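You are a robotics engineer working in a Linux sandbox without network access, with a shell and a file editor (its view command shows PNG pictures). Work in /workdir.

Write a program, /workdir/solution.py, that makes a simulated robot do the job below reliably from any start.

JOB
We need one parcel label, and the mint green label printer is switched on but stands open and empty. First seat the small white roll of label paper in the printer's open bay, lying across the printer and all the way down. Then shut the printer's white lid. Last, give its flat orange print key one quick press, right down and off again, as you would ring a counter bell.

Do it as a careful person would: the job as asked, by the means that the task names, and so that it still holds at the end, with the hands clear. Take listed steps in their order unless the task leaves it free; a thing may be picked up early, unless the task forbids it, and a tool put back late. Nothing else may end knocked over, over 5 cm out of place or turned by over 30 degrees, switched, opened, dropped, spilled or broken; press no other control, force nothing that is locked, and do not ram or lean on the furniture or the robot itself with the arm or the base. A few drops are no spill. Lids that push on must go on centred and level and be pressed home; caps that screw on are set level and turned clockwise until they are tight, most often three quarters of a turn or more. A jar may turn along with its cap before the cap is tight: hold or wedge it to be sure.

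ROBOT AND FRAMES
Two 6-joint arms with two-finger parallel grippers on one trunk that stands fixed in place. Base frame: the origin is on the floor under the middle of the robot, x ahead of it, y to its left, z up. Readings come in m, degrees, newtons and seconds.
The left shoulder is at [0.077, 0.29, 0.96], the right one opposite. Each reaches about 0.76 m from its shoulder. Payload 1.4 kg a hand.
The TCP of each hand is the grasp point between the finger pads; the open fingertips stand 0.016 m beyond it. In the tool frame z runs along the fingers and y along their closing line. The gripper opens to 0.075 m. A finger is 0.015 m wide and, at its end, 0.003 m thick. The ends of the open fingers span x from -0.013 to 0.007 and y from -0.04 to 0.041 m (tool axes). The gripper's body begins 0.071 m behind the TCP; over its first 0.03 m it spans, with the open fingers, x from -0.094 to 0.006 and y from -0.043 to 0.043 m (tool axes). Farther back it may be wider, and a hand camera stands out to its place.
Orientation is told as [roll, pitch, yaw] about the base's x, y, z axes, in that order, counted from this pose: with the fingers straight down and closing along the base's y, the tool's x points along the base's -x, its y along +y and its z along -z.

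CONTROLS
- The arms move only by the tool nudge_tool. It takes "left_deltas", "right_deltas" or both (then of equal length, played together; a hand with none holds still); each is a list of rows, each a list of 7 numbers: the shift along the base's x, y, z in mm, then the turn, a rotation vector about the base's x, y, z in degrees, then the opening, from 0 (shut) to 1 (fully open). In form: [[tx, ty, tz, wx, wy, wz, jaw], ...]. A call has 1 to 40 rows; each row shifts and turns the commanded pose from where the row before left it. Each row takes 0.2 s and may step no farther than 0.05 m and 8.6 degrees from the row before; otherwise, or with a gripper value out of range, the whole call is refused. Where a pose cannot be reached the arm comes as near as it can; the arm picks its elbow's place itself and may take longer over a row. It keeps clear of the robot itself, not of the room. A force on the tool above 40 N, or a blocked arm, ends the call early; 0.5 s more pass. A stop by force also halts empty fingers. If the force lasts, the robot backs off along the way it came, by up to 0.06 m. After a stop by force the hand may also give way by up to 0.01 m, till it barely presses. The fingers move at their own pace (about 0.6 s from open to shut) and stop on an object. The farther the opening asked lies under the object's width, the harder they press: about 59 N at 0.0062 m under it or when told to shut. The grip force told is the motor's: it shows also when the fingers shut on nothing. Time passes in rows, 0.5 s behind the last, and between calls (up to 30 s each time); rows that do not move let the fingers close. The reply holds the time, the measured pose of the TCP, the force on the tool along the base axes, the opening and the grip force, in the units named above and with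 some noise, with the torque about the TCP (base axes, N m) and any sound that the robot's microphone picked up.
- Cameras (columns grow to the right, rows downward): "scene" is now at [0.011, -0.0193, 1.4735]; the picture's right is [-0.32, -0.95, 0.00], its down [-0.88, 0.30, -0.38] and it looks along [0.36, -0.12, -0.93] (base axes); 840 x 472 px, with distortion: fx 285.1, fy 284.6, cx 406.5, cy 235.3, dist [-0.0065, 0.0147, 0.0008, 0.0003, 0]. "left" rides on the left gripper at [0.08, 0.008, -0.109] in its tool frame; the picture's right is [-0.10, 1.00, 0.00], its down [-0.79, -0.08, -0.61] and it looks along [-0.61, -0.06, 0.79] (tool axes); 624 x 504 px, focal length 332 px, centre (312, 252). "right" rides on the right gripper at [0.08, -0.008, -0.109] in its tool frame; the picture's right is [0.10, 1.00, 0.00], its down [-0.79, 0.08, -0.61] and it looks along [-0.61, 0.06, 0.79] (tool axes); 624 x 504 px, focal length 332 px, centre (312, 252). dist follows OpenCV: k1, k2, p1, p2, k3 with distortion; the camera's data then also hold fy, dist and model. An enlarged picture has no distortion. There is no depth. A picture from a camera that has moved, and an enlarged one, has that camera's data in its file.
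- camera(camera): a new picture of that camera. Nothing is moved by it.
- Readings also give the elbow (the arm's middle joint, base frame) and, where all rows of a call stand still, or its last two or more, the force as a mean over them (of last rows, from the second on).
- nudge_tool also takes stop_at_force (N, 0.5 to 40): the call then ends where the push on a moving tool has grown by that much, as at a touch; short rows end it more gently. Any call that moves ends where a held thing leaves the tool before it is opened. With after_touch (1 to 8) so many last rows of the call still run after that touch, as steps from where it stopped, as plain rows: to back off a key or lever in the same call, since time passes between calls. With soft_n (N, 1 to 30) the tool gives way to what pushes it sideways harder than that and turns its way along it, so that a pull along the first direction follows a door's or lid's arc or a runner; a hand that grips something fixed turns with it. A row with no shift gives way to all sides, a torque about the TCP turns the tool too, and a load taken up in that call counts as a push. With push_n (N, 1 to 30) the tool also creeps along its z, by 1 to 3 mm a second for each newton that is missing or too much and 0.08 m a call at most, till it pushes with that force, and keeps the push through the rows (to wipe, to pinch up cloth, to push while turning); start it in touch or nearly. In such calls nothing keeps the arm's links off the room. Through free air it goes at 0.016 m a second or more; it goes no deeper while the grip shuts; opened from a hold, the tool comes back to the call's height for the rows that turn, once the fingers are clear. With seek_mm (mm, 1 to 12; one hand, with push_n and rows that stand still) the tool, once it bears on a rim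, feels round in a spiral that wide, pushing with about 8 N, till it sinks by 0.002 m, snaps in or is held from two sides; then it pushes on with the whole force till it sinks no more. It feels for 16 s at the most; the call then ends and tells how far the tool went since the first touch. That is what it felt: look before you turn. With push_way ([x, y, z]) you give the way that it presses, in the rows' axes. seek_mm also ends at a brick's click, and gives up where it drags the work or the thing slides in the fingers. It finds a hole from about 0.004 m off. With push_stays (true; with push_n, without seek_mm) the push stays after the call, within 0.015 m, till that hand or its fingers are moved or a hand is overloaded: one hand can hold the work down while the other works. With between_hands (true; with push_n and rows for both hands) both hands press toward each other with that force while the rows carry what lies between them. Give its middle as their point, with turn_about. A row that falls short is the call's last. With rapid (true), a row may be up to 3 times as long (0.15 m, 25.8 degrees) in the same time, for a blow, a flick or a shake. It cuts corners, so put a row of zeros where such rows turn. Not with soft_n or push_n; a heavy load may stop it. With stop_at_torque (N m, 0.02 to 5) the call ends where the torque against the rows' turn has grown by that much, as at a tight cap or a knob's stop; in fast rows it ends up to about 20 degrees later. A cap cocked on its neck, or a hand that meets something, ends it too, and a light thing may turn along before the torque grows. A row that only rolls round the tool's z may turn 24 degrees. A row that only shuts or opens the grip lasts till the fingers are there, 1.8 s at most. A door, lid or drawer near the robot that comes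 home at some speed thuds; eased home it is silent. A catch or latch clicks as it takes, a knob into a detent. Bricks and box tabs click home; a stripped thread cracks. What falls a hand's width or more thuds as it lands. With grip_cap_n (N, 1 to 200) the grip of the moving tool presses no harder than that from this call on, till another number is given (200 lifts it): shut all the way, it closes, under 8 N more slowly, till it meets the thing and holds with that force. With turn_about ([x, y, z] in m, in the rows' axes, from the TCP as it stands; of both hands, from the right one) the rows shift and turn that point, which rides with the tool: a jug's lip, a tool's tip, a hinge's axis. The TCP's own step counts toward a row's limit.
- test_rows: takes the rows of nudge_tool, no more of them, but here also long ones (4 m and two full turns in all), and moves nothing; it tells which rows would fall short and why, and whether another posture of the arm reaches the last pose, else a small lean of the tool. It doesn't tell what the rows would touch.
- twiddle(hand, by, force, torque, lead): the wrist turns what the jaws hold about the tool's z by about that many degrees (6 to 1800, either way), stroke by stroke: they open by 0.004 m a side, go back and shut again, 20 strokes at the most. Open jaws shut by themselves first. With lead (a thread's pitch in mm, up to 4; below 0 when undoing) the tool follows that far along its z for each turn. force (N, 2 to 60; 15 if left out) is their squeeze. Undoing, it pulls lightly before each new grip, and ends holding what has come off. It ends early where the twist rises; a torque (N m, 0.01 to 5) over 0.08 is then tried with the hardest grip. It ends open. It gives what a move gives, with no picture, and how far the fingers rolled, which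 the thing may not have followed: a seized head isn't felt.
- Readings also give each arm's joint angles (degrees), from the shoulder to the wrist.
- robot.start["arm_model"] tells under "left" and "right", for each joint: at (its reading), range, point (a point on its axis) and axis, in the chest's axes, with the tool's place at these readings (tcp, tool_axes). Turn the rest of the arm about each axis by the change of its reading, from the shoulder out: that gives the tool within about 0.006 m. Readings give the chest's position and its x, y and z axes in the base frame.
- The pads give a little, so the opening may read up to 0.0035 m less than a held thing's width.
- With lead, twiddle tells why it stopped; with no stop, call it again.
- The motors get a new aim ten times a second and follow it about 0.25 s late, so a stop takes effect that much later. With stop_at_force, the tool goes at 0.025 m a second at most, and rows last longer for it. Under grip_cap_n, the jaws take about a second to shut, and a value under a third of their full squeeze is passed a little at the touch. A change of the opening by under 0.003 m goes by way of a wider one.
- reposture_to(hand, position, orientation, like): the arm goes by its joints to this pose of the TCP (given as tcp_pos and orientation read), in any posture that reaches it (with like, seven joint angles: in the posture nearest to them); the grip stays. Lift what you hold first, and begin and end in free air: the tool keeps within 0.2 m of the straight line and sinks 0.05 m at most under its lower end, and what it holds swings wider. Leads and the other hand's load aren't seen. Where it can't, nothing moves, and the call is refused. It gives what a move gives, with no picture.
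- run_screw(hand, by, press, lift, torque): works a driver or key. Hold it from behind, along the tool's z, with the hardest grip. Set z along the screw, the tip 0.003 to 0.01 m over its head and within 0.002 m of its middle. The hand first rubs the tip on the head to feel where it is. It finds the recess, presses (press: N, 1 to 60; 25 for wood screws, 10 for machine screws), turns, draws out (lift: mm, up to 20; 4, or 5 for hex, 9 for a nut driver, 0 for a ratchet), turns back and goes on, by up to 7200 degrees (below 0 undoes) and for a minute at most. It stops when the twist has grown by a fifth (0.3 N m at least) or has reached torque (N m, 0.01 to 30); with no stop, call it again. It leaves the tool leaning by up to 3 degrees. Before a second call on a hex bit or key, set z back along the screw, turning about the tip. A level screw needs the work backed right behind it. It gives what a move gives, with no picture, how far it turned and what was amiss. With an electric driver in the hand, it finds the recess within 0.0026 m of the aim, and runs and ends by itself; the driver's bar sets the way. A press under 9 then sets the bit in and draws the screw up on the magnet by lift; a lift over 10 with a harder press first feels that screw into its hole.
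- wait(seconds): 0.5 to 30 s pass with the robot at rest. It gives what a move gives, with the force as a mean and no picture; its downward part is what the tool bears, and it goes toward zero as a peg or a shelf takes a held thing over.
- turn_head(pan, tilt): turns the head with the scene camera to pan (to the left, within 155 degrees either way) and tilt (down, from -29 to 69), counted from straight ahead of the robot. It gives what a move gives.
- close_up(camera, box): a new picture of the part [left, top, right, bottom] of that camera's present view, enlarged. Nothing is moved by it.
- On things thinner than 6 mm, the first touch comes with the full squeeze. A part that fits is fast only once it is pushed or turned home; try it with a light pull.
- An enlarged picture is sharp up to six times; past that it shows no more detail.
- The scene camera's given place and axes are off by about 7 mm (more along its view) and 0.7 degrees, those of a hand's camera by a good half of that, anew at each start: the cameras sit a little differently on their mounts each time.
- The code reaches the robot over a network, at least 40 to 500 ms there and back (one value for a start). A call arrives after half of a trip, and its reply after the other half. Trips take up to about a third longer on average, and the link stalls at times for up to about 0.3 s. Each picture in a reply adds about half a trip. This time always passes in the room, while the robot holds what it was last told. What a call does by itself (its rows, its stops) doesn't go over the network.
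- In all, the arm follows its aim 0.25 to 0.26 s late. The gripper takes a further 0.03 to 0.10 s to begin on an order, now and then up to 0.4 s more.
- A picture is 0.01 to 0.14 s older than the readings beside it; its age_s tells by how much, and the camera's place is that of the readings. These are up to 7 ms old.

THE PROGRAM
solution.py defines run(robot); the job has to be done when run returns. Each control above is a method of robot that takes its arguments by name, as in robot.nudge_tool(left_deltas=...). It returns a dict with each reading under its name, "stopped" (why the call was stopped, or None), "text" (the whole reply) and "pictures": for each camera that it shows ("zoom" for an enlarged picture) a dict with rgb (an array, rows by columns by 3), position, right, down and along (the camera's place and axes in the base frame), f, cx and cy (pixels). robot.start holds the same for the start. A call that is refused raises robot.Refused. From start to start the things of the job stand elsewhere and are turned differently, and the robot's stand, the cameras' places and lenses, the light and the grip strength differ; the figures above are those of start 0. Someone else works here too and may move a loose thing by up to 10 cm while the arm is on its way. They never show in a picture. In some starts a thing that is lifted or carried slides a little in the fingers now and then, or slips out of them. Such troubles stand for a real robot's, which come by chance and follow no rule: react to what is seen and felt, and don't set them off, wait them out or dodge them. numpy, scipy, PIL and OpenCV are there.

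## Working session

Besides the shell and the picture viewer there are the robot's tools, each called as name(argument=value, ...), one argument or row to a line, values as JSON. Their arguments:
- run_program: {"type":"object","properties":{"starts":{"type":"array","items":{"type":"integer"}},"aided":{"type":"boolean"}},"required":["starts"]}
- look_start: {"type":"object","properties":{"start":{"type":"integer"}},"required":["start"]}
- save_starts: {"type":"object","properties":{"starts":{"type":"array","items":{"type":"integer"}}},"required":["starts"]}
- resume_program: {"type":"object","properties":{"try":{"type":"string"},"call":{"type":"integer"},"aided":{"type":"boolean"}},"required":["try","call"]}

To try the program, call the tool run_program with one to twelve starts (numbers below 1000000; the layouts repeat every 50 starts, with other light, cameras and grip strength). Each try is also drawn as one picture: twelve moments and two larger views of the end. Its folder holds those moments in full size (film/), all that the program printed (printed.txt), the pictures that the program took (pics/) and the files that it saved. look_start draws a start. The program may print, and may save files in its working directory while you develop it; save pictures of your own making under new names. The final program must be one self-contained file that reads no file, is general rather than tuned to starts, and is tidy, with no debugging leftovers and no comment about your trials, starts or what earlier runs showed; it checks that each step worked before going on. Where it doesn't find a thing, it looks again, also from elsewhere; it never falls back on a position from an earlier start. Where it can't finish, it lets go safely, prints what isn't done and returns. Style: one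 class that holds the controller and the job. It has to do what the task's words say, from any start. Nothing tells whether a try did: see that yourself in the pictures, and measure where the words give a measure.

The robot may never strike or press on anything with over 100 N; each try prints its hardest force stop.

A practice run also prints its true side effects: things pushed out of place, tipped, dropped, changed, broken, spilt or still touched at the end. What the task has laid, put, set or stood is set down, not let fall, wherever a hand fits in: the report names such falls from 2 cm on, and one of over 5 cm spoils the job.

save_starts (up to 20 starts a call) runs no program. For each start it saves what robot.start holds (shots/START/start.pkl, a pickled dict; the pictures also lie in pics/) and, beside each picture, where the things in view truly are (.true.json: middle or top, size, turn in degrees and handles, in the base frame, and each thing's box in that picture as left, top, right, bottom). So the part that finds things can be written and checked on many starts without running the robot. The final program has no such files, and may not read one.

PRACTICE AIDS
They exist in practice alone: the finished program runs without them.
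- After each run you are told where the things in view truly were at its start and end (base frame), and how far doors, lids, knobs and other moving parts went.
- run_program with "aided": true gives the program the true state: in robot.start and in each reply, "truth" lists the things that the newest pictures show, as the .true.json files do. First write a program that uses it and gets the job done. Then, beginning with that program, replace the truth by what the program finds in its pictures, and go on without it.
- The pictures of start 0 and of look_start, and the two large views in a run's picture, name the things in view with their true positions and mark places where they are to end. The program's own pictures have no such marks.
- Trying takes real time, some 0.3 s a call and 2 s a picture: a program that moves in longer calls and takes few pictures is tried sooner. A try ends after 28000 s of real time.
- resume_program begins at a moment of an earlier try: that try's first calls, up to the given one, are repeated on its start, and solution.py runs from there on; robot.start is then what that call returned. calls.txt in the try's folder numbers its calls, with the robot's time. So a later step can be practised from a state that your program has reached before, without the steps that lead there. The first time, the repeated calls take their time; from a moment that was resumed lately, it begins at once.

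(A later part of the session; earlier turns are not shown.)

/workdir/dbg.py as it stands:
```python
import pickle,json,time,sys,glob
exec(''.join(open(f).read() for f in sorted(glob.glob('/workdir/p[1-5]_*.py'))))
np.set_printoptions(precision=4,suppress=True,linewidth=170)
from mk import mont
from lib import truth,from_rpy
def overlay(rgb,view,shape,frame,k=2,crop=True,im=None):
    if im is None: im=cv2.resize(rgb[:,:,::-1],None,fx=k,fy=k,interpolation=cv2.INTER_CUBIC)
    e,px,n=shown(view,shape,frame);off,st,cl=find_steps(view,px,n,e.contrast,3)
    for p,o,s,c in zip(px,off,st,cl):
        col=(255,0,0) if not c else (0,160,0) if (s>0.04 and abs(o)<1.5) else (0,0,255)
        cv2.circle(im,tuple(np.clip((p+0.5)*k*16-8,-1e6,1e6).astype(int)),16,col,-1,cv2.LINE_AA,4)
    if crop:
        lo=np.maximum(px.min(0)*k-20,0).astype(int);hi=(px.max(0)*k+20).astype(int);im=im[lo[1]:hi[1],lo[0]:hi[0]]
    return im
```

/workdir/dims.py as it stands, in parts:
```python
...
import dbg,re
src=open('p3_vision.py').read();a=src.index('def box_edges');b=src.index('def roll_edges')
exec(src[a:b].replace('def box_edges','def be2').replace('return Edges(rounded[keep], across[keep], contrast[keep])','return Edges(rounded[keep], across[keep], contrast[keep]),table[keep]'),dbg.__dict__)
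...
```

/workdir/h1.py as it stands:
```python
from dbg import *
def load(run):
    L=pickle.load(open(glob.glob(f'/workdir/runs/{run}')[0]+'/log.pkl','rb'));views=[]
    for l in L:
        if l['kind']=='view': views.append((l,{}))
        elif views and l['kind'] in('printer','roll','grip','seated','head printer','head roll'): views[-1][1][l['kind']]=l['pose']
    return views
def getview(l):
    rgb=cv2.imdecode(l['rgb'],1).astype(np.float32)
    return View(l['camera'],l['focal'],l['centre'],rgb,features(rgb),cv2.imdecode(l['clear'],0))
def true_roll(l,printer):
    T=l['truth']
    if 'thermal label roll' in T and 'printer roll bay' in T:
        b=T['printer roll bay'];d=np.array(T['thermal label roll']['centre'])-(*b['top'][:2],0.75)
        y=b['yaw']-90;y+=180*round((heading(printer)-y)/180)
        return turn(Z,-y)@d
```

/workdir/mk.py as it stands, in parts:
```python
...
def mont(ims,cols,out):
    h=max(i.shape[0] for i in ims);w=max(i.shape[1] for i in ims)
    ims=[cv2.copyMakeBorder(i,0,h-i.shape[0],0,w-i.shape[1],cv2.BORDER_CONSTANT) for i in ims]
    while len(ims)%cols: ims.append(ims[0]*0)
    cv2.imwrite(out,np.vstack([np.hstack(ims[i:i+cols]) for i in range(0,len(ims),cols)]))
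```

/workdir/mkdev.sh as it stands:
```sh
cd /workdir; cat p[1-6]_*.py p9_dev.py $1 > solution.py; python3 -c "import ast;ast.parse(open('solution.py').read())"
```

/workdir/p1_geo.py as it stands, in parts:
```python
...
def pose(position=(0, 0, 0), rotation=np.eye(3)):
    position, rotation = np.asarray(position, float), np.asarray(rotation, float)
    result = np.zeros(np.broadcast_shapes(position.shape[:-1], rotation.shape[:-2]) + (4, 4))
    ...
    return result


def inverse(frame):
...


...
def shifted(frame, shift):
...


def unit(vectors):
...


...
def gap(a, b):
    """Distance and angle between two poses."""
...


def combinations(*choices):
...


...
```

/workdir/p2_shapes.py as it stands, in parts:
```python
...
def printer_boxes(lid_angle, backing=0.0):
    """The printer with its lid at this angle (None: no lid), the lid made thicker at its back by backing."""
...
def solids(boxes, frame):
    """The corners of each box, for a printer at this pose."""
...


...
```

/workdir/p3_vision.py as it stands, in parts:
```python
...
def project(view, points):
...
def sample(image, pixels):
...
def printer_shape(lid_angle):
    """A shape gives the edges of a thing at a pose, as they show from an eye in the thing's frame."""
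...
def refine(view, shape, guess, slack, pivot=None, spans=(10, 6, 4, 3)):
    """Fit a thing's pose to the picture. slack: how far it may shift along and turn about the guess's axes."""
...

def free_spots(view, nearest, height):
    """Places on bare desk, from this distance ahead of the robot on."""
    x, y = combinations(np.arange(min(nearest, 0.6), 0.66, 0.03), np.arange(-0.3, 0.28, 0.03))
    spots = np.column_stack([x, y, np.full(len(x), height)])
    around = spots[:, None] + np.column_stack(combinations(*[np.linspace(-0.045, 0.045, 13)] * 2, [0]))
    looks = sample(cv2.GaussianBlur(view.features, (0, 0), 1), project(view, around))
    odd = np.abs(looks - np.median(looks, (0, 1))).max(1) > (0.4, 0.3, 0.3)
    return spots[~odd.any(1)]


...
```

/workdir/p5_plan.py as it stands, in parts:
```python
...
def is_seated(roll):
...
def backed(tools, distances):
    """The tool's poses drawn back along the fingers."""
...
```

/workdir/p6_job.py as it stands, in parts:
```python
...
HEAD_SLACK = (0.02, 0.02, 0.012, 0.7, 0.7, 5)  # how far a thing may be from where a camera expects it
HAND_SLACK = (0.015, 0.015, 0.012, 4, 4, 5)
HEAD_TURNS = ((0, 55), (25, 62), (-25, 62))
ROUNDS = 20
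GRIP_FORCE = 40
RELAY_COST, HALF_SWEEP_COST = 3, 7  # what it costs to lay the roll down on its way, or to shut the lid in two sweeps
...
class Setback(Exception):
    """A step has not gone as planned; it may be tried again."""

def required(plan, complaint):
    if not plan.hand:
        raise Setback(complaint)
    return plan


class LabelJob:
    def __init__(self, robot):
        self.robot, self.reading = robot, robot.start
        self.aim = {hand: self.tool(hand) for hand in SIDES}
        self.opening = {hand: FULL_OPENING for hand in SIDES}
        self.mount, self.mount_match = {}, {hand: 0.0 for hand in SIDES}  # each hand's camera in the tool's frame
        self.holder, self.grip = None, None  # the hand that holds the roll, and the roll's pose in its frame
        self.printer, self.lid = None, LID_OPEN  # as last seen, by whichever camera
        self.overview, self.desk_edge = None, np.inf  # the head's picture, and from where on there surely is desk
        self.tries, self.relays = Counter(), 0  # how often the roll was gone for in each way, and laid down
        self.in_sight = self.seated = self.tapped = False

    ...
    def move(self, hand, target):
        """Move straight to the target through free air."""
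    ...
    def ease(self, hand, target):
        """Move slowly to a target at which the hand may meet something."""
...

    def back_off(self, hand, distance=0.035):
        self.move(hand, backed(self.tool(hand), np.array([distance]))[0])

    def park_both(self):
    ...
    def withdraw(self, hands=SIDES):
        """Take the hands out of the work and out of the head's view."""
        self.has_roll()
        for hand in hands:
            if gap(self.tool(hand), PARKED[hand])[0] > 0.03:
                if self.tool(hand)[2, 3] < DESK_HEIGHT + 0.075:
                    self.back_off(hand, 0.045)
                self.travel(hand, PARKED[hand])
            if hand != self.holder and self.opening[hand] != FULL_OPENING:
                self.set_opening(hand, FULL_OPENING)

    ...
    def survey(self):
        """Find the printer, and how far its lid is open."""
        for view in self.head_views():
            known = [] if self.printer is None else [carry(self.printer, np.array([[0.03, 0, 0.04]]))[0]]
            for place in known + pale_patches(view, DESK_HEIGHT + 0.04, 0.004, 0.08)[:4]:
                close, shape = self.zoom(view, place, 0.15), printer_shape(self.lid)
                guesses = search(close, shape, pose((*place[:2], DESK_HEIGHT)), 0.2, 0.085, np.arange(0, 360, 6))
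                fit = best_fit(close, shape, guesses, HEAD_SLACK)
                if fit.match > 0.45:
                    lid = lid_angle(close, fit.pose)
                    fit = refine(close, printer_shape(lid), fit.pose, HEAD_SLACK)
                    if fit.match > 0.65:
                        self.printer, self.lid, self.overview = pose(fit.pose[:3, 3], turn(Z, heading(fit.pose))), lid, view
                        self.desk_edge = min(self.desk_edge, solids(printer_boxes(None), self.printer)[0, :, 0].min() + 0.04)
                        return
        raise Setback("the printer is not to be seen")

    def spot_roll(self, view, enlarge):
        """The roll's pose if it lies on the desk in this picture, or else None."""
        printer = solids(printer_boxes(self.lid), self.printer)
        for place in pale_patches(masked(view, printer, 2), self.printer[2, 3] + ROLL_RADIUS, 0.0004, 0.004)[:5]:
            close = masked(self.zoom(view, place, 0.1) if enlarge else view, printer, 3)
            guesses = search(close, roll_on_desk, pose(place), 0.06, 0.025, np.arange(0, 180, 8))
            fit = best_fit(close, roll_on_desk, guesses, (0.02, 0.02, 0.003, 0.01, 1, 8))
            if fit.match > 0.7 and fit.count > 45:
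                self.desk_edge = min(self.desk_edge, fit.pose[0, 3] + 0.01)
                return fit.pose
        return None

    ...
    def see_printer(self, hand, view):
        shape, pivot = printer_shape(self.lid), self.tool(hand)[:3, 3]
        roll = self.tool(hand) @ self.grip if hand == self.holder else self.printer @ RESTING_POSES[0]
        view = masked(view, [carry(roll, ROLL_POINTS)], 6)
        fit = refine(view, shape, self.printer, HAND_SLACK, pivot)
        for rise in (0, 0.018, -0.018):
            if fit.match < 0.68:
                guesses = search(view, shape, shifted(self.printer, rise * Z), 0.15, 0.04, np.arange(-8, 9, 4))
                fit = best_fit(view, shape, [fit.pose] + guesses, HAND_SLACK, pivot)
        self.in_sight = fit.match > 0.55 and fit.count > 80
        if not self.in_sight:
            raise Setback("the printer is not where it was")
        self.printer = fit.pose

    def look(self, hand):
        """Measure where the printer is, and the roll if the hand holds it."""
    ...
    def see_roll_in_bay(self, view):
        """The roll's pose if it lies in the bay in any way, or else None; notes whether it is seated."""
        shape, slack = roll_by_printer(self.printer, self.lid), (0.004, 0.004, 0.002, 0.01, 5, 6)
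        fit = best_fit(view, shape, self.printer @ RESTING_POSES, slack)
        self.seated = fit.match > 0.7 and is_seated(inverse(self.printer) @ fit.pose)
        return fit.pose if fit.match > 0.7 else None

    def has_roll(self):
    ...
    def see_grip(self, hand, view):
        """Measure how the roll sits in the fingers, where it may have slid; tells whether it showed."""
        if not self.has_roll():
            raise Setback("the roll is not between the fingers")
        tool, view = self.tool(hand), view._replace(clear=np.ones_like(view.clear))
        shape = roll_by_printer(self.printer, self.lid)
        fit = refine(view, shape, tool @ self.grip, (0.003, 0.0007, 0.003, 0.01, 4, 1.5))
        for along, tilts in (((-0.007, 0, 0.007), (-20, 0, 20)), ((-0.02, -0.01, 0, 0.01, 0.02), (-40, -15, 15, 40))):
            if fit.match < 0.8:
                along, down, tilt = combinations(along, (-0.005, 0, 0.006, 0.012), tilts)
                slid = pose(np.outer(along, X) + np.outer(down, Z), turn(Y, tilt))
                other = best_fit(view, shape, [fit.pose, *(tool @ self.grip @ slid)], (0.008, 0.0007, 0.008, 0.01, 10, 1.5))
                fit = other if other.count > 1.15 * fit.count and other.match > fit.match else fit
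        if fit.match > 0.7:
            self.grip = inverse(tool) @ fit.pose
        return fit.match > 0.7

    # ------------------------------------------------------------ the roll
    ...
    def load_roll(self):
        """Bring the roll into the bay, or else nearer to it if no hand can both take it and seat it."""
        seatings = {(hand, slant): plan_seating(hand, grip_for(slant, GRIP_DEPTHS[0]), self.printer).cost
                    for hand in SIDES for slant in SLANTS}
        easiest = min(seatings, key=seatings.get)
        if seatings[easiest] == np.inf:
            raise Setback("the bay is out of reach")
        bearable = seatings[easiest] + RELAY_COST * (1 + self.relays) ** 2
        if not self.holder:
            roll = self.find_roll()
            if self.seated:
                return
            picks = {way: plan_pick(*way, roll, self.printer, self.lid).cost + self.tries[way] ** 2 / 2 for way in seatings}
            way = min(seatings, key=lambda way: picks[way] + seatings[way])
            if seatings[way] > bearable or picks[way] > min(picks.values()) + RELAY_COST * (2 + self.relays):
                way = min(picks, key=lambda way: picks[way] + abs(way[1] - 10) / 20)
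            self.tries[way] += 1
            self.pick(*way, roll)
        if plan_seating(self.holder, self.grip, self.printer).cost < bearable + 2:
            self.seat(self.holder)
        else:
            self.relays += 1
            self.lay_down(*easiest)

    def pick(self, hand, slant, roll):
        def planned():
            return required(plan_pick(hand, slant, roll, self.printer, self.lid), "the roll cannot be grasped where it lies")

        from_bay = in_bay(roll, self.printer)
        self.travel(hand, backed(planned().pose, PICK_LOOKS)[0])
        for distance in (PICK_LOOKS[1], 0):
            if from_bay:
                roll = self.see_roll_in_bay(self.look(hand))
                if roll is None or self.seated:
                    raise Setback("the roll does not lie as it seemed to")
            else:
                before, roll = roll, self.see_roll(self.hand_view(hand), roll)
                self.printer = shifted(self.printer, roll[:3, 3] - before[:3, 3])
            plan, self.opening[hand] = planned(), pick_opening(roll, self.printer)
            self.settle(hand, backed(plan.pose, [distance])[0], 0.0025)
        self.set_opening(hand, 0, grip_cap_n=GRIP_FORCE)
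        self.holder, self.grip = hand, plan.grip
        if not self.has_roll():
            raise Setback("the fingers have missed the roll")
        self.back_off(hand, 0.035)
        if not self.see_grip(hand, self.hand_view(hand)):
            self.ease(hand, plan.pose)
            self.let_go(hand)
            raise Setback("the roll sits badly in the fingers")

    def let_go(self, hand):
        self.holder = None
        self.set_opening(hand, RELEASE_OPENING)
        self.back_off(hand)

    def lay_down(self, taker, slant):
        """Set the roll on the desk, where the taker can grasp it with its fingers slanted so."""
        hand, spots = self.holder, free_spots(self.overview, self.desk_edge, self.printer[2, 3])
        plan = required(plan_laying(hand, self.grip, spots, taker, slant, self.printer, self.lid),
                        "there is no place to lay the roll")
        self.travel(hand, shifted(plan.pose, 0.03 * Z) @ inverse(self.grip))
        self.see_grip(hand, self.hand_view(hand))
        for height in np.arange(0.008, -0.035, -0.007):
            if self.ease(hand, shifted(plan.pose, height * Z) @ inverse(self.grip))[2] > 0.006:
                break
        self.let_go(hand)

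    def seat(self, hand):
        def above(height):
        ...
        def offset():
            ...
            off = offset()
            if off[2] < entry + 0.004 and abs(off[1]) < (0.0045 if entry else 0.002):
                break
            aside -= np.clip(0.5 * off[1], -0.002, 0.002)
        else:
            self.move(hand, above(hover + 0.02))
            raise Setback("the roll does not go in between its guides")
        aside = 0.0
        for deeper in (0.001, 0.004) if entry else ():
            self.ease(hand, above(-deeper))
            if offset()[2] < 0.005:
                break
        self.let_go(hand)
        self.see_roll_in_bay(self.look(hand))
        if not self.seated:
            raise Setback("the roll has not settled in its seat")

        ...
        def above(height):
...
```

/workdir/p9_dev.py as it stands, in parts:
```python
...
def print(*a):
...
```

```bash
cd /workdir; sed -n 1,24p runs/026_start22/dev.txt | cut -c1-200; echo; sed -n 12,75p runs/026_start13/dev.txt | cut -c1-200
```

```text
view 0 head 
view 1 zoom  <0.94/666> head printer [563.8 -43.2 740.9] y49.6 [0. 0.] lid 105.0
view 2 zoom  <0.96/109> head roll [ 548.6 -293.4  756.5] y158.2 [-0.1  0. ]
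== pick right 10
  t16.5 r n13 d [ 282  153 -153] Fz -0.8 op 0.0751 e 62   miss [-2.6  0.6  2.8]
view 3 right 0.96 <0.99/111> roll [ 544.2 -282.2  763. ] y159.9 [ 0.1 -0. ]
  t18.8 r n4 d [  2   9 -51] Fz 2.2 op 0.052 e 64   miss [ 0.  -1.1 -0.8]
view 4 right 0.96 <0.96/108> roll [ 544.7 -281.1  763. ] y160.0 [-0.2  0. ]
  t21.0 r n3 d [ 10  -2 -31] Fz 1.7 op 0.052 e 64   miss [ 2.2 -0.7  0.4]
  t22.5 r n1 d [0 0 0] Fz 1.1 op 0.0308 e 64  
  t23.9 r n3 d [-3  3 43] Fz -2.8 op 0.0308 e 64   miss [-1.3 -0.3 -4.5]
view 5 right 0.96 grip [0.1 0.2 5. ] y-0.1 [-10.5  -0. ]
    ROLL [-202.4 -144.5   45.7] [-20.1   0.3] true [-202.7 -142.7   45. ]
== lay_down left 35
!! Setback: there is no place to lay the roll.
  t25.9 r n4 d [-7  3 43] Fz -2.7 op 0.0308 e 62   miss [-0.  -0.5 -2.3]
  t29.4 r n13 d [-283 -165  152] Fz -1.1 op 0.0308 e 99   miss [2.2 0.8 2.4]
view 6 head 
view 7 zoom  <0.93/664> head printer [563.8 -43.2 741. ] y49.6 [0. 0.] lid 105.0
== lay_down left 35
!! Setback: there is no place to lay the roll.
view 8 head 
view 9 zoom  <0.93/661> head printer [563.8 -43.2 741. ] y49.6 [0. 0.] lid 105.0

  t26.0 r n3 d [  4 -28  39] Fz -3.1 op 0.0314 e 53   miss [-0.6 -1.  -6.3]
view 5 right 0.97 grip [-3.2  0.1 12.5] y-0.3 [-42.2  -0.1]
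    ROLL [-151.2  139.2   35.7] [-51.6   2.3] true [-148.6  138.2   33. ]
== seat right
  t31.2 r n17 d [ -3 199  88] Fz -2.4 op 0.0314 e 60   miss [ 1.2 -0.5 -0.9]
view 6 right 0.97 <0.47/270> <0.83/487> printer [630.6  43.4 761.6] y124.2 [-1.7 -3.1] grip [-2.4 -0.5 13.8] y1.8 [-44.3   0.9]
    ROLL [ -5.1  21.3 125. ] [0.2 5.9] true [ -4.5  21.5 126. ]
  t35.2 r n4 d [ 17  14 -44] Fz 0.1 op 0.0314 e 65   miss [-1.2  0.7  4.6]
view 7 right 0.97 printer [627.5  44.5 762.1] y124.3 [-1.4 -3.2] grip [-2.2 -0.6 13.1] y1.9 [-44.    0.9]
    ROLL [-1.1 -1.1 81.2] [ 0.1 -0.1] true [-1.1 -1.6 82. ]
  t37.0 r n3 d [ -3   0 -31] Fz 2.4 op 0.0314 e 66   miss [-1.6  0.4 -2.1]
view 8 right 0.97 printer [626.5  44.4 762.2] y124.1 [-1.2 -3. ] grip [-1.9 -0.6 13.4] y2.4 [-44.3   1.1]
    ROLL [ 0.8  0.6 54.4] [-0.1  0.6] true [ 0.8 -0.6 56. ]
  t38.7 r n2 d [  1  -1 -10] Fz 1.5 op 0.0314 e 66   miss [ 0.9 -0.9 -1.6]
view 9 right 0.97 printer [626.9  42.  761.6] y123.7 [-1.2 -2.8] grip [-2.9 -0.4 11.9] y1.3 [-42.1   0.7]
    ROLL [ 1.2 -0.4 45.6] [-0.9 -3.3] true [ 1.1 -2.  45. ]
  t40.8 r n4 d [  4  -1 -16] Fz 0.9 op 0.0314 e 60   miss [0.4 1.  1.2]
view 10 right 0.97 printer [626.3  43.1 759.2] y124.5 [-1.2 -0.7] <1.00/23> grip [-10.3  -0.5  14.6] y1.3 [-41.7   0.7]
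    ROLL [-0.7 -6.9 34.4] [ 0.7 -2.5] true [-0.9 -3.  28. ]
  t43.1 r n3 d [-6 -2 -8] Fz 2.9 op 0.0314 e 58   miss [5.8 2.7 9.9]
view 11 right 0.97 printer [626.5  43.1 758.6] y125.0 [-0.9 -0.9] grip [-10.6  -0.5  14.3] y1.6 [-41.6   0.8]
    ROLL [-1.  -6.4 35.2] [ 0.9 -1.5] true [-0.9 -3.  29. ]
  t45.1 r n1 d [0 0 0] Fz 0.6 op 0.0352 e 58  
  t46.5 r n3 d [-14 -10  46] Fz -2.6 op 0.0383 e 70   miss [2.1 1.1 1.1]
view 12 right 0.97 <0.53/182> <0.52/179> <0.51/178>
!! Setback: the printer is not where it was.
  t52.0 r n4 d [-28 -18  29] Fz -1.2 op 0.0383 e 82   miss [-0.4  1.5 -2.6]
  t57.1 r n20 d [-319 -446  146] Fz -1.2 op 0.0383 e 99   miss [ 0.2 -0.7  2.2]
  t58.2 r n1 d [0 0 0] Fz 0.6 op 0.0752 e 99  
view 13 head 
view 14 zoom  <0.79/633> head printer [614.   20.  750.6] y124.6 [0. 0.] lid 105.0
view 15 zoom  <0.28/22>
== peer_at
  t82.8 l n21 d [ 299 -428  -98] Fz -0.7 op 0.075 e 52   miss [ 1.  -3.6  0.6]
view 16 left 0.99 <0.80/470> printer [614.6   6.3 765.2] y125.0 [-3.4 -2.3] tip [ 28.8  38.9 127.6] <0.94/73>
    BAY [ 2.3 -2.4 29.4] [-0.2 -0.8] True true [ 1.9 -2.5 28. ]
  t90.8 l n21 d [-299  429   98] Fz 1.3 op 0.075 e 99   miss [0.8 3.3 0.8]
view 17 head 
view 18 zoom  <0.78/626> head printer [614.   20.  750.6] y124.6 [0. 0.] lid 105.0
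== shut_lid
  t106.4 r n20 d [ 332  468 -116] Fz 1.2 op 0.0752 e 57   miss [ 0.4 -1.2  1.3]
view 19 right 0.97 <0.80/377> printer [614.7  30.9 758.6] y124.6 [-1.9 -3. ] tip [  9.   16.5 120.2]
  t111.4 r n1 d [0 0 0] Fz 0.4 op 0.0001 e 55  
  t113.3 r n5 d [ 39 -86  28] Fz -1.7 op 0.0001 e 56   miss [-2.2 -2.  -3.6]
  t114.8 r n4 d [  2   1 -47] Fz 1.5 op 0.0001 e 60   miss [0.9 0.2 2.7]
  t119.7 r n21 d [-53  79 -55] Fz 4.3 op 0.0001 e 74  ['heard: click'] miss [1.7 1.1 8.4]
  t121.0 r n3 d [-15  -6  50] Fz -0.5 op 0.0001 e 80   miss [ 2.  -0.3  0.8]
  t125.5 r n19 d [-305 -454  138] Fz 0.9 op 0.0001 e 100   miss [0.3 1.7 0.1]
  t126.8 r n1 d [0 0 0] Fz 1.0 op 0.0748 e 100  
view 20 head 
view 21 zoom  <0.76/372> head printer [613.1  19.5 752.1] y124.5 [0. 0.] lid 0.0
== tap_key
  t139.4 l n20 d [ 291 -373 -125] Fz 0.7 op 0.075 e 77   miss [-1.8 -0.8  2.5]
view 22 left 0.99 <0.82/264> printer [613.5   8.  766. ] y124.9 [-3.  -2.7] tip [ 82.8  13.7 103.3]
  t142.3 l n1 d [0 0 0] Fz -0.1 op 0.0 e 77  
  t143.7 l n3 d [ -6 -10   7] Fz 0.5 op 0.0 e 77   miss [ 0.1  2.1 -5.8]
view 23 left 0.99 printer [613.4   6.5 766.9] y124.7 [-3.1 -2.6] tip [ 80.8  21.4 102.8]
  t145.0 l n1 d [ -2  -4 -21] Fz 0.7 op 0.0 e 78   miss [-0.1 -1.   2.4]
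  t146.1 l n2 d [  2   4 -13] Fz 2.1 op 0.0 e 79   miss [-1.1  2.5 -2.8]
view 24 left 0.99 printer [612.3   9.4 765.7] y125.0 [-3.1 -2.6] tip [77.8 23.1 79.6]
  t147.7 l n1 d [ 0  0 -5] Fz 1.9 op 0.0 e 79  
  t148.6 l n1 d [ 0  0 -5] Fz 2.2 op 0.0 e 80  
  t150.4 l n6 d [ 0  0 23] Fz -2.8 op 0.0 e 79  ['heard: click']
  t151.9 l n4 d [ 0 -1 31] Fz -2.0 op 0.0 e 78   miss [ 0.1 -0.6 -0.7]
```

```bash
cd /workdir; cat > h5.py <<'E'
from h1 import *
ims=[]
for run in sys.argv[1:]:
    V=load(run);v=getview(V[0][0]);P=V[1][1]['head printer'];roll=V[2][1].get('head roll')
    edge=solids(printer_boxes(None),P)[0,:,0].min()+0.04
    if roll is not None: edge=min(edge,roll[0,3]+0.01)
    sp=free_spots(v,edge,P[2,3]);im=cv2.resize(v.rgb.astype(np.uint8)[:,:,::-1],None,fx=2,fy=2)
    for p in project(v,sp): cv2.circle(im,tuple((p*2).astype(int)),3,(0,255,0),-1)
    print(run,edge,len(sp));ims.append(im[:700,300:1400])
mont(ims,2,'v/a.png')
E
python3 h5.py 026_start22 026_start2
```

```text
026_start22 0.5378477419671025 31
026_start2 0.5206302428546067 39
```

View /workdir/v/a.png

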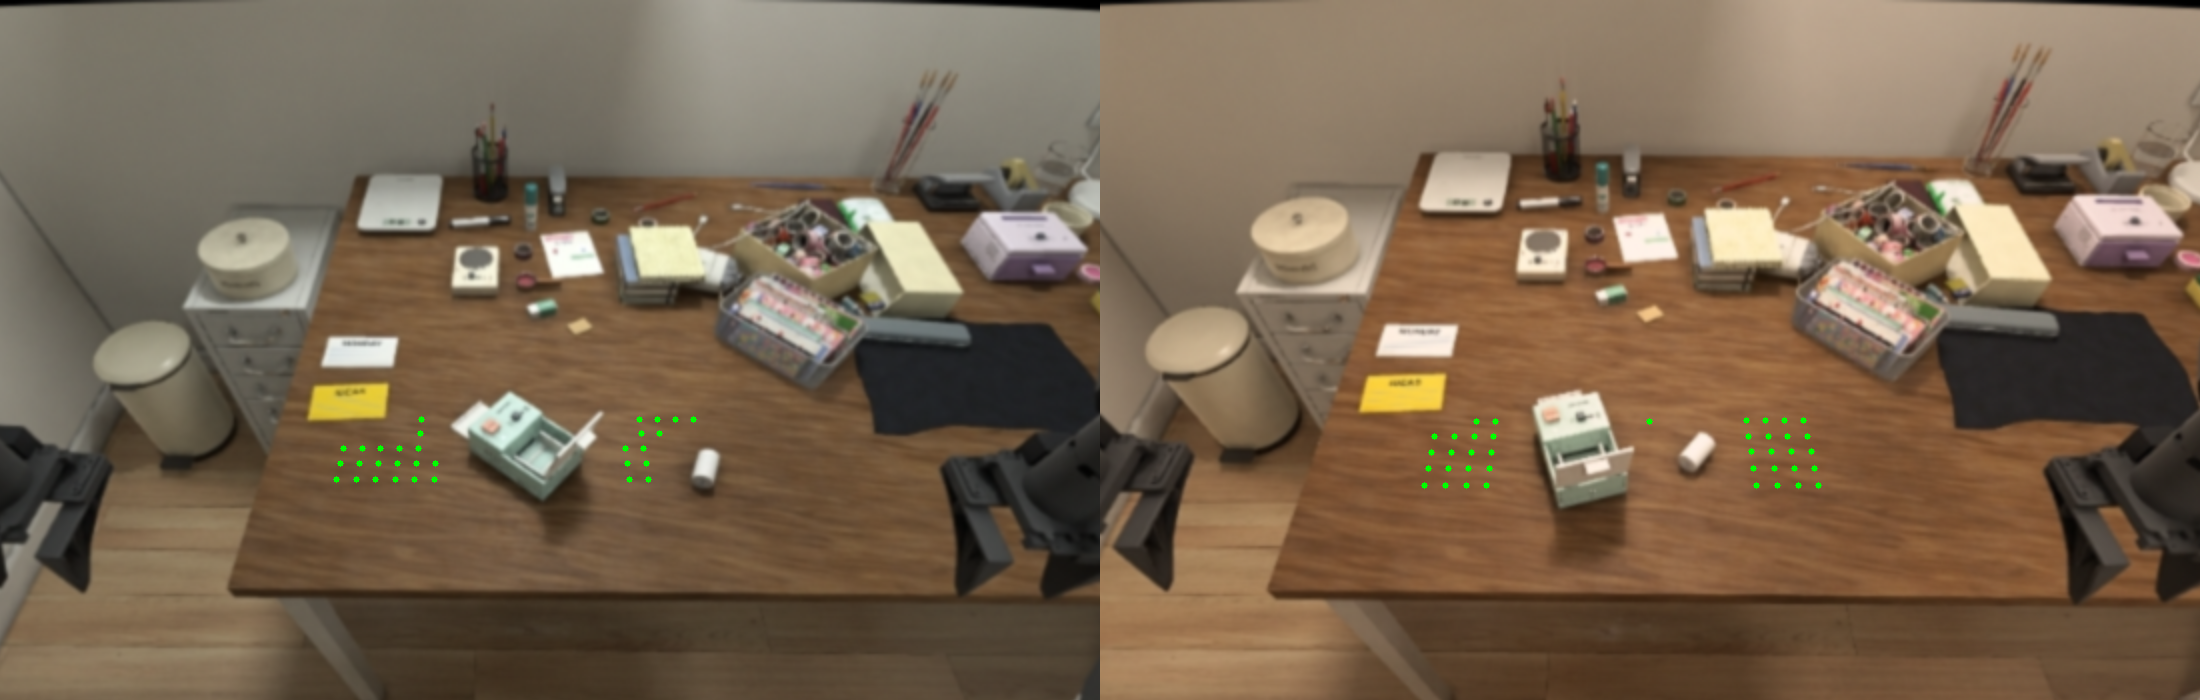

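```bash
cd /workdir; python3 lv.py 026_start13 8,9,10,11,12,16 1
```

```text
(no output)
```

View /workdir/v/lv.png

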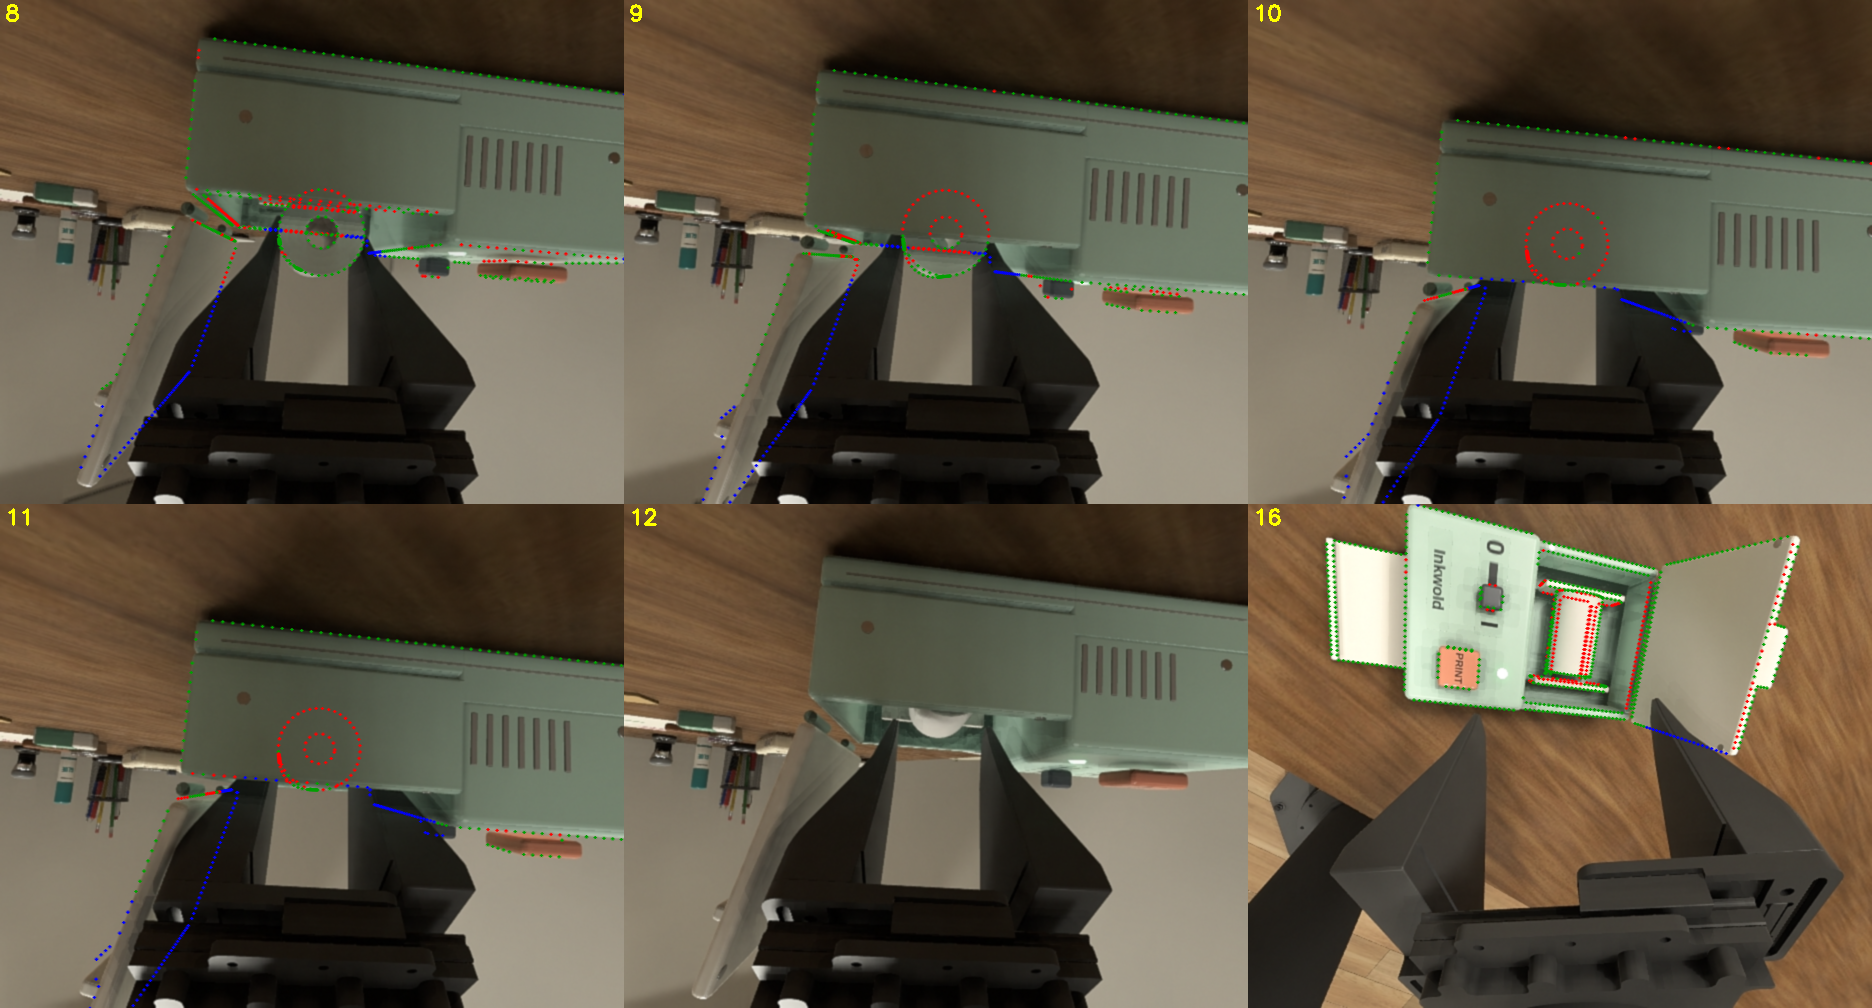

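```bash
cd /workdir; python3 - <<'E'
s=open('p3_vision.py').read()
a=s.index("def free_spots(");b=s.index("    spots = np.column_stack")
s=s[:a]+'''def desk_front(view, height):
    """How far ahead of the robot the desk's front edge runs, as a polynomial in y."""
    x, slant = combinations(np.arange(0.25, 0.55, 0.003), np.arange(-0.15, 0.15, 0.01))
    y = np.linspace(-0.25, 0.25, 60)
    lines = np.stack(np.broadcast_arrays(x[:, None] + np.outer(slant, y), y, height), -1)
    on_desk, beyond = (sample(view.features, project(view, lines + step * X))[..., 0] for step in (0.004, -0.004))
    best = np.percentile(on_desk - beyond, 30, axis=1).argmax()
    return slant[best], x[best]


def free_spots(view, height):
    """Places on bare desk, well away from its front edge."""
    x, y = combinations(np.arange(0.06, 0.32, 0.03), np.arange(-0.3, 0.28, 0.03))
    x = x + np.polyval(desk_front(view, height), y)
'''+s[b:]
open('p3_vision.py','w').write(s)
s=open('p6_job.py').read()
s=s.replace("""        self.overview, self.desk_edge = None, np.inf  # the head's picture, and from where on there surely is desk
""","""        self.overview, self.last_look = None, pose()  # the head's picture, and the tool's pose at the last look
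""")
s=s.replace("""                        self.desk_edge = min(self.desk_edge, solids(printer_boxes(None), self.printer)[0, :, 0].min() + 0.04)
""","""                        self.last_look = pose()
""")
s=s.replace("""                self.desk_edge = min(self.desk_edge, fit.pose[0, 3] + 0.01)
""","")
s=s.replace("free_spots(self.overview, self.desk_edge, self.printer[2, 3])","free_spots(self.overview, self.printer[2, 3])")
s=s.replace("""HAND_SLACK = (0.015, 0.015, 0.012, 4, 4, 5)
""","""HAND_SLACK = (0.015, 0.015, 0.012, 4, 4, 5)
STEP_SLACK = (0.003, 0.003, 0.003, 0.4, 0.4, 0.6)  # after a small move of the same hand
""")
s=s.replace("""        fit = refine(view, shape, self.printer, HAND_SLACK, pivot)
        for rise""","""        fit = refine(view, shape, self.printer, STEP_SLACK if gap(tool, self.last_look)[0] < 0.04 else HAND_SLACK, pivot)
        for rise""")
s=s.replace("""        shape, pivot = printer_shape(self.lid), self.tool(hand)[:3, 3]
        roll = self.tool(hand) @ self.grip if""","""        shape, tool, pivot = printer_shape(self.lid), self.tool(hand), self.tool(hand)[:3, 3]
        roll = tool @ self.grip if""")
s=s.replace("""        self.printer = fit.pose

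    def look""","""        self.printer, self.last_look = fit.pose, tool

    def look""")
s=s.replace("""        if fit.match > 0.7:
            self.grip = inverse(tool) @ fit.pose
        return fit.match > 0.7
""","""        if shows_roll(fit):
            self.grip = inverse(tool) @ fit.pose
        return shows_roll(fit)
""")
s=s.replace("            if fit.match < 0.8:\n                along","            if fit.match < 0.8 and fit.count > 20:\n                along") if False else s
s=s.replace("""        self.seated = fit.match > 0.7 and is_seated(inverse(self.printer) @ fit.pose)
        return fit.pose if fit.match > 0.7 else None
""","""        self.seated = shows_roll(fit) and is_seated(inverse(self.printer) @ fit.pose)
        return fit.pose if shows_roll(fit) else None
""")
s=s.replace("            if fit.match > 0.7 and fit.count > 45:\n","            if shows_roll(fit):\n")
s=s.replace('''def required(plan''','''def shows_roll(fit):
    return fit.match > 0.7 and fit.count > 50


def required(plan''')
s=s.replace('''    def back_off(self, hand, distance=0.035):
        self.move(hand, backed(self.tool(hand), np.array([distance]))[0])
''','''    def lift(self, hand, distance=0.04):
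        """Raise the hand as straight up as it can go without a finger brushing what lies between the two."""
        tool = self.tool(hand)
        self.move(hand, shifted(tool, distance * unit(Z - tool[2, 1] * tool[:3, 1])))
''')
s=s.replace("self.back_off(hand, 0.045)","self.lift(hand)").replace("self.back_off(hand, 0.035)","self.lift(hand)").replace("self.back_off(hand)","self.lift(hand)")
s=s.replace("""        for deeper in (0.001, 0.004) if entry else ():
            self.ease(hand, above(-deeper))
            if offset()[2] < 0.005:
                break
""","""        if entry:
            self.ease(hand, above(-0.001))
""")
open('p6_job.py','w').write(s)
E
grep -h "BAY" -B1 runs/02[46]*/dev.txt | grep -o "<[0-9.]*/[0-9]*>$" | sort | uniq -c | sort -k2 | awk '{printf "%s ",$2}'
cat > h6.py <<'E'
from h1 import *
ims=[]
for run in sys.argv[1:]:
    V=load(run);v=getview(V[0][0]);P=V[1][1]['head printer'];roll=V[2][1].get('head roll')
    t=time.time();e=desk_front(v,P[2,3]);sp=free_spots(v,P[2,3]);im=cv2.resize(v.rgb.astype(np.uint8)[:,:,::-1],None,fx=1.5,fy=1.5)
    for p in project(v,sp): cv2.circle(im,tuple((p*1.5).astype(int)),2,(0,255,0),-1)
    for y in np.arange(-.3,.3,.03): cv2.circle(im,tuple((project(v,[np.polyval(e,y),y,P[2,3]])[0]*1.5).astype(int)),2,(0,0,255),-1)
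    print(run,np.round(e,3),len(sp),round(time.time()-t,2));ims.append(im[220:520,350:850])
mont(ims,4,'v/a.png')
E
python3 h6.py 026_start22 026_start2 026_start0 026_start3 026_start5 026_start13 024_start1 024_start4 024_start8
```

```text
<0.80/69> <0.81/91> <0.81/92> <0.83/72> <0.83/94> <0.84/95> <0.85/74> <0.86/71> <0.86/97> <0.87/73> <0.87/75> <0.87/76> <0.88/73> <0.88/74> <0.88/75> <0.88/76> <0.89/71> <0.89/73> <0.89/74> <0.89/75> <0.90/69> <0.90/74> <0.90/77> <0.91/75> <0.94/73> <0.95/74> <0.97/62> <0.97/71> <1.00/49> <1.00/58> 026_start22 [0.01  0.355] 92 0.32
026_start2 [0.01  0.355] 98 0.16
026_start0 [0.01  0.343] 95 0.17
026_start3 [0.01 0.4 ] 67 0.15
026_start5 [0.    0.406] 84 0.23
026_start13 [0.    0.403] 79 0.19
024_start1 [0.    0.358] 92 0.26
024_start4 [-0.01   0.349] 100 0.14
024_start8 [-0.01   0.301] 98 0.18
```

View /workdir/v/a.png

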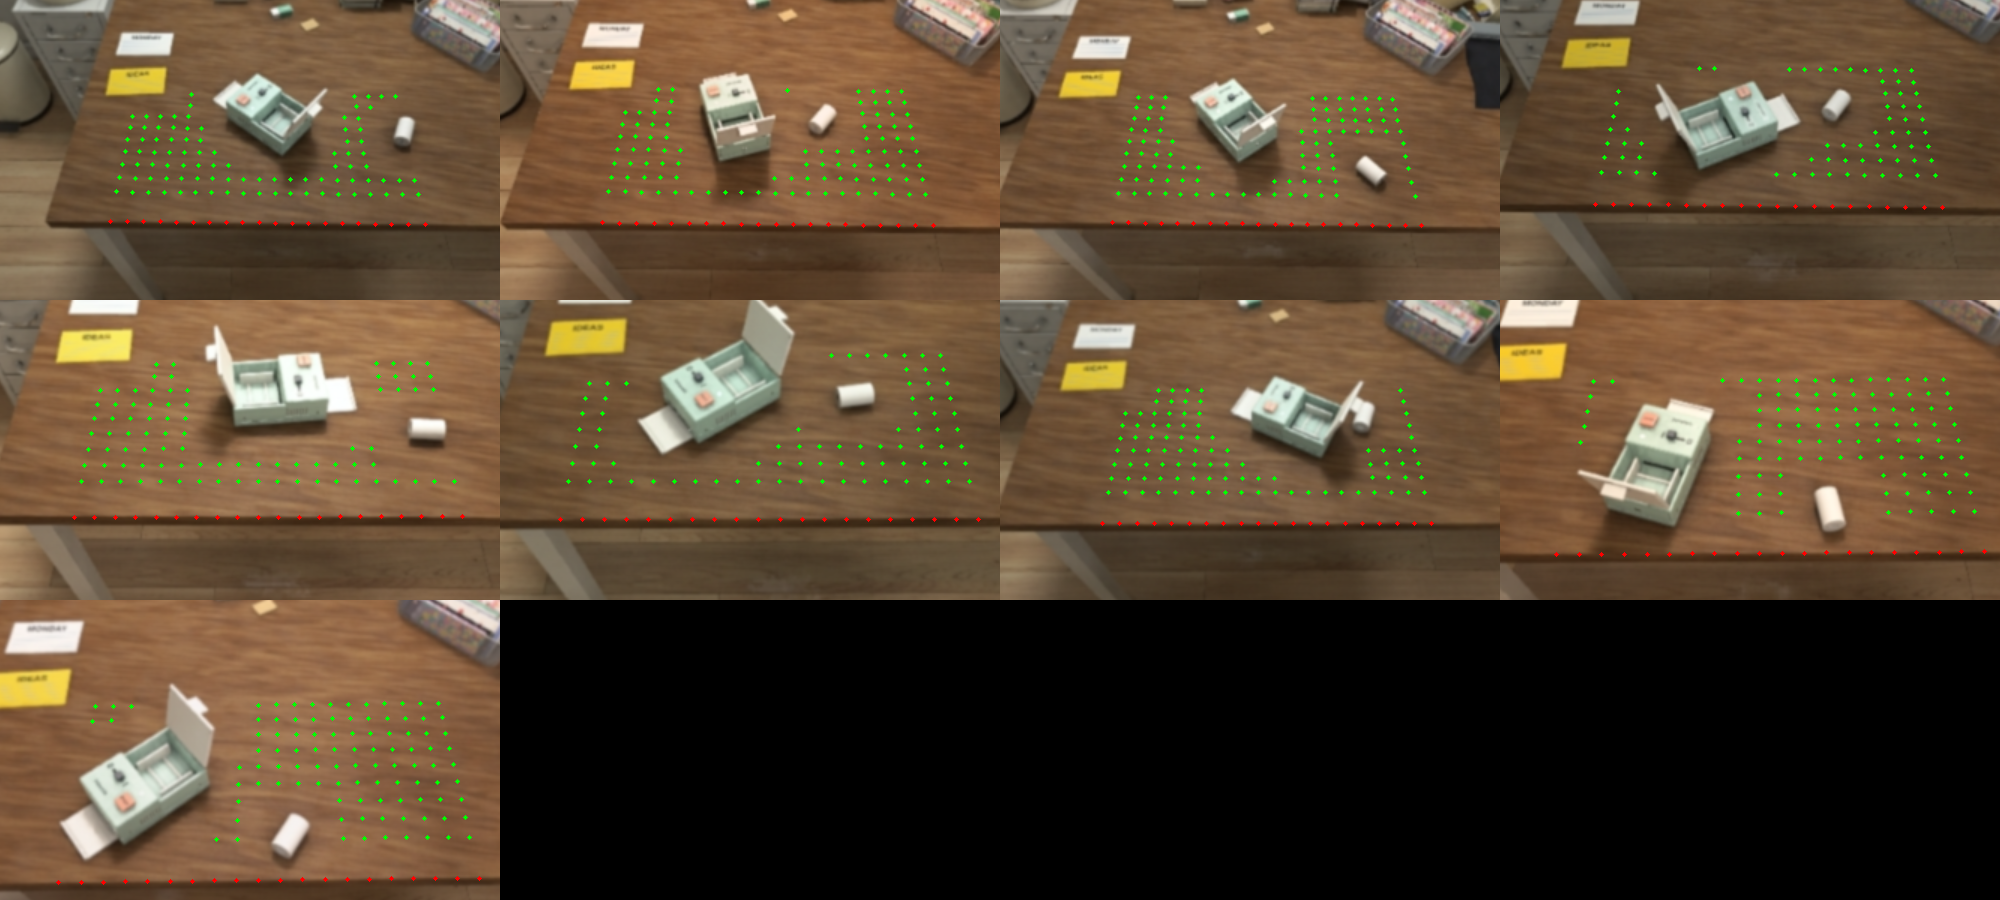

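```bash
cd /workdir; python3 - <<'E'
s=open('p6_job.py').read()
s=s.replace("""        easiest = min(seatings, key=seatings.get)
        if seatings[easiest] == np.inf:
            raise Setback("the bay is out of reach")
        bearable = seatings[easiest] + RELAY_COST * (1 + self.relays) ** 2
""","""        takers = sorted((way for way in seatings if seatings[way] < np.inf), key=seatings.get)
        if not takers:
            raise Setback("the bay is out of reach")
        bearable = seatings[takers[0]] + RELAY_COST * (1 + self.relays) ** 2
""")
s=s.replace("""            self.lay_down(*easiest)
""","""            self.lay_down(*takers[(self.relays - 1) % len(takers)])
""")
s=s.replace("fit.match > 0.7 and fit.count > 50","fit.match > 0.7 and fit.count > 45")
open('p6_job.py','w').write(s)
E
sh mkdev.sh
```

```text
(no output)
```

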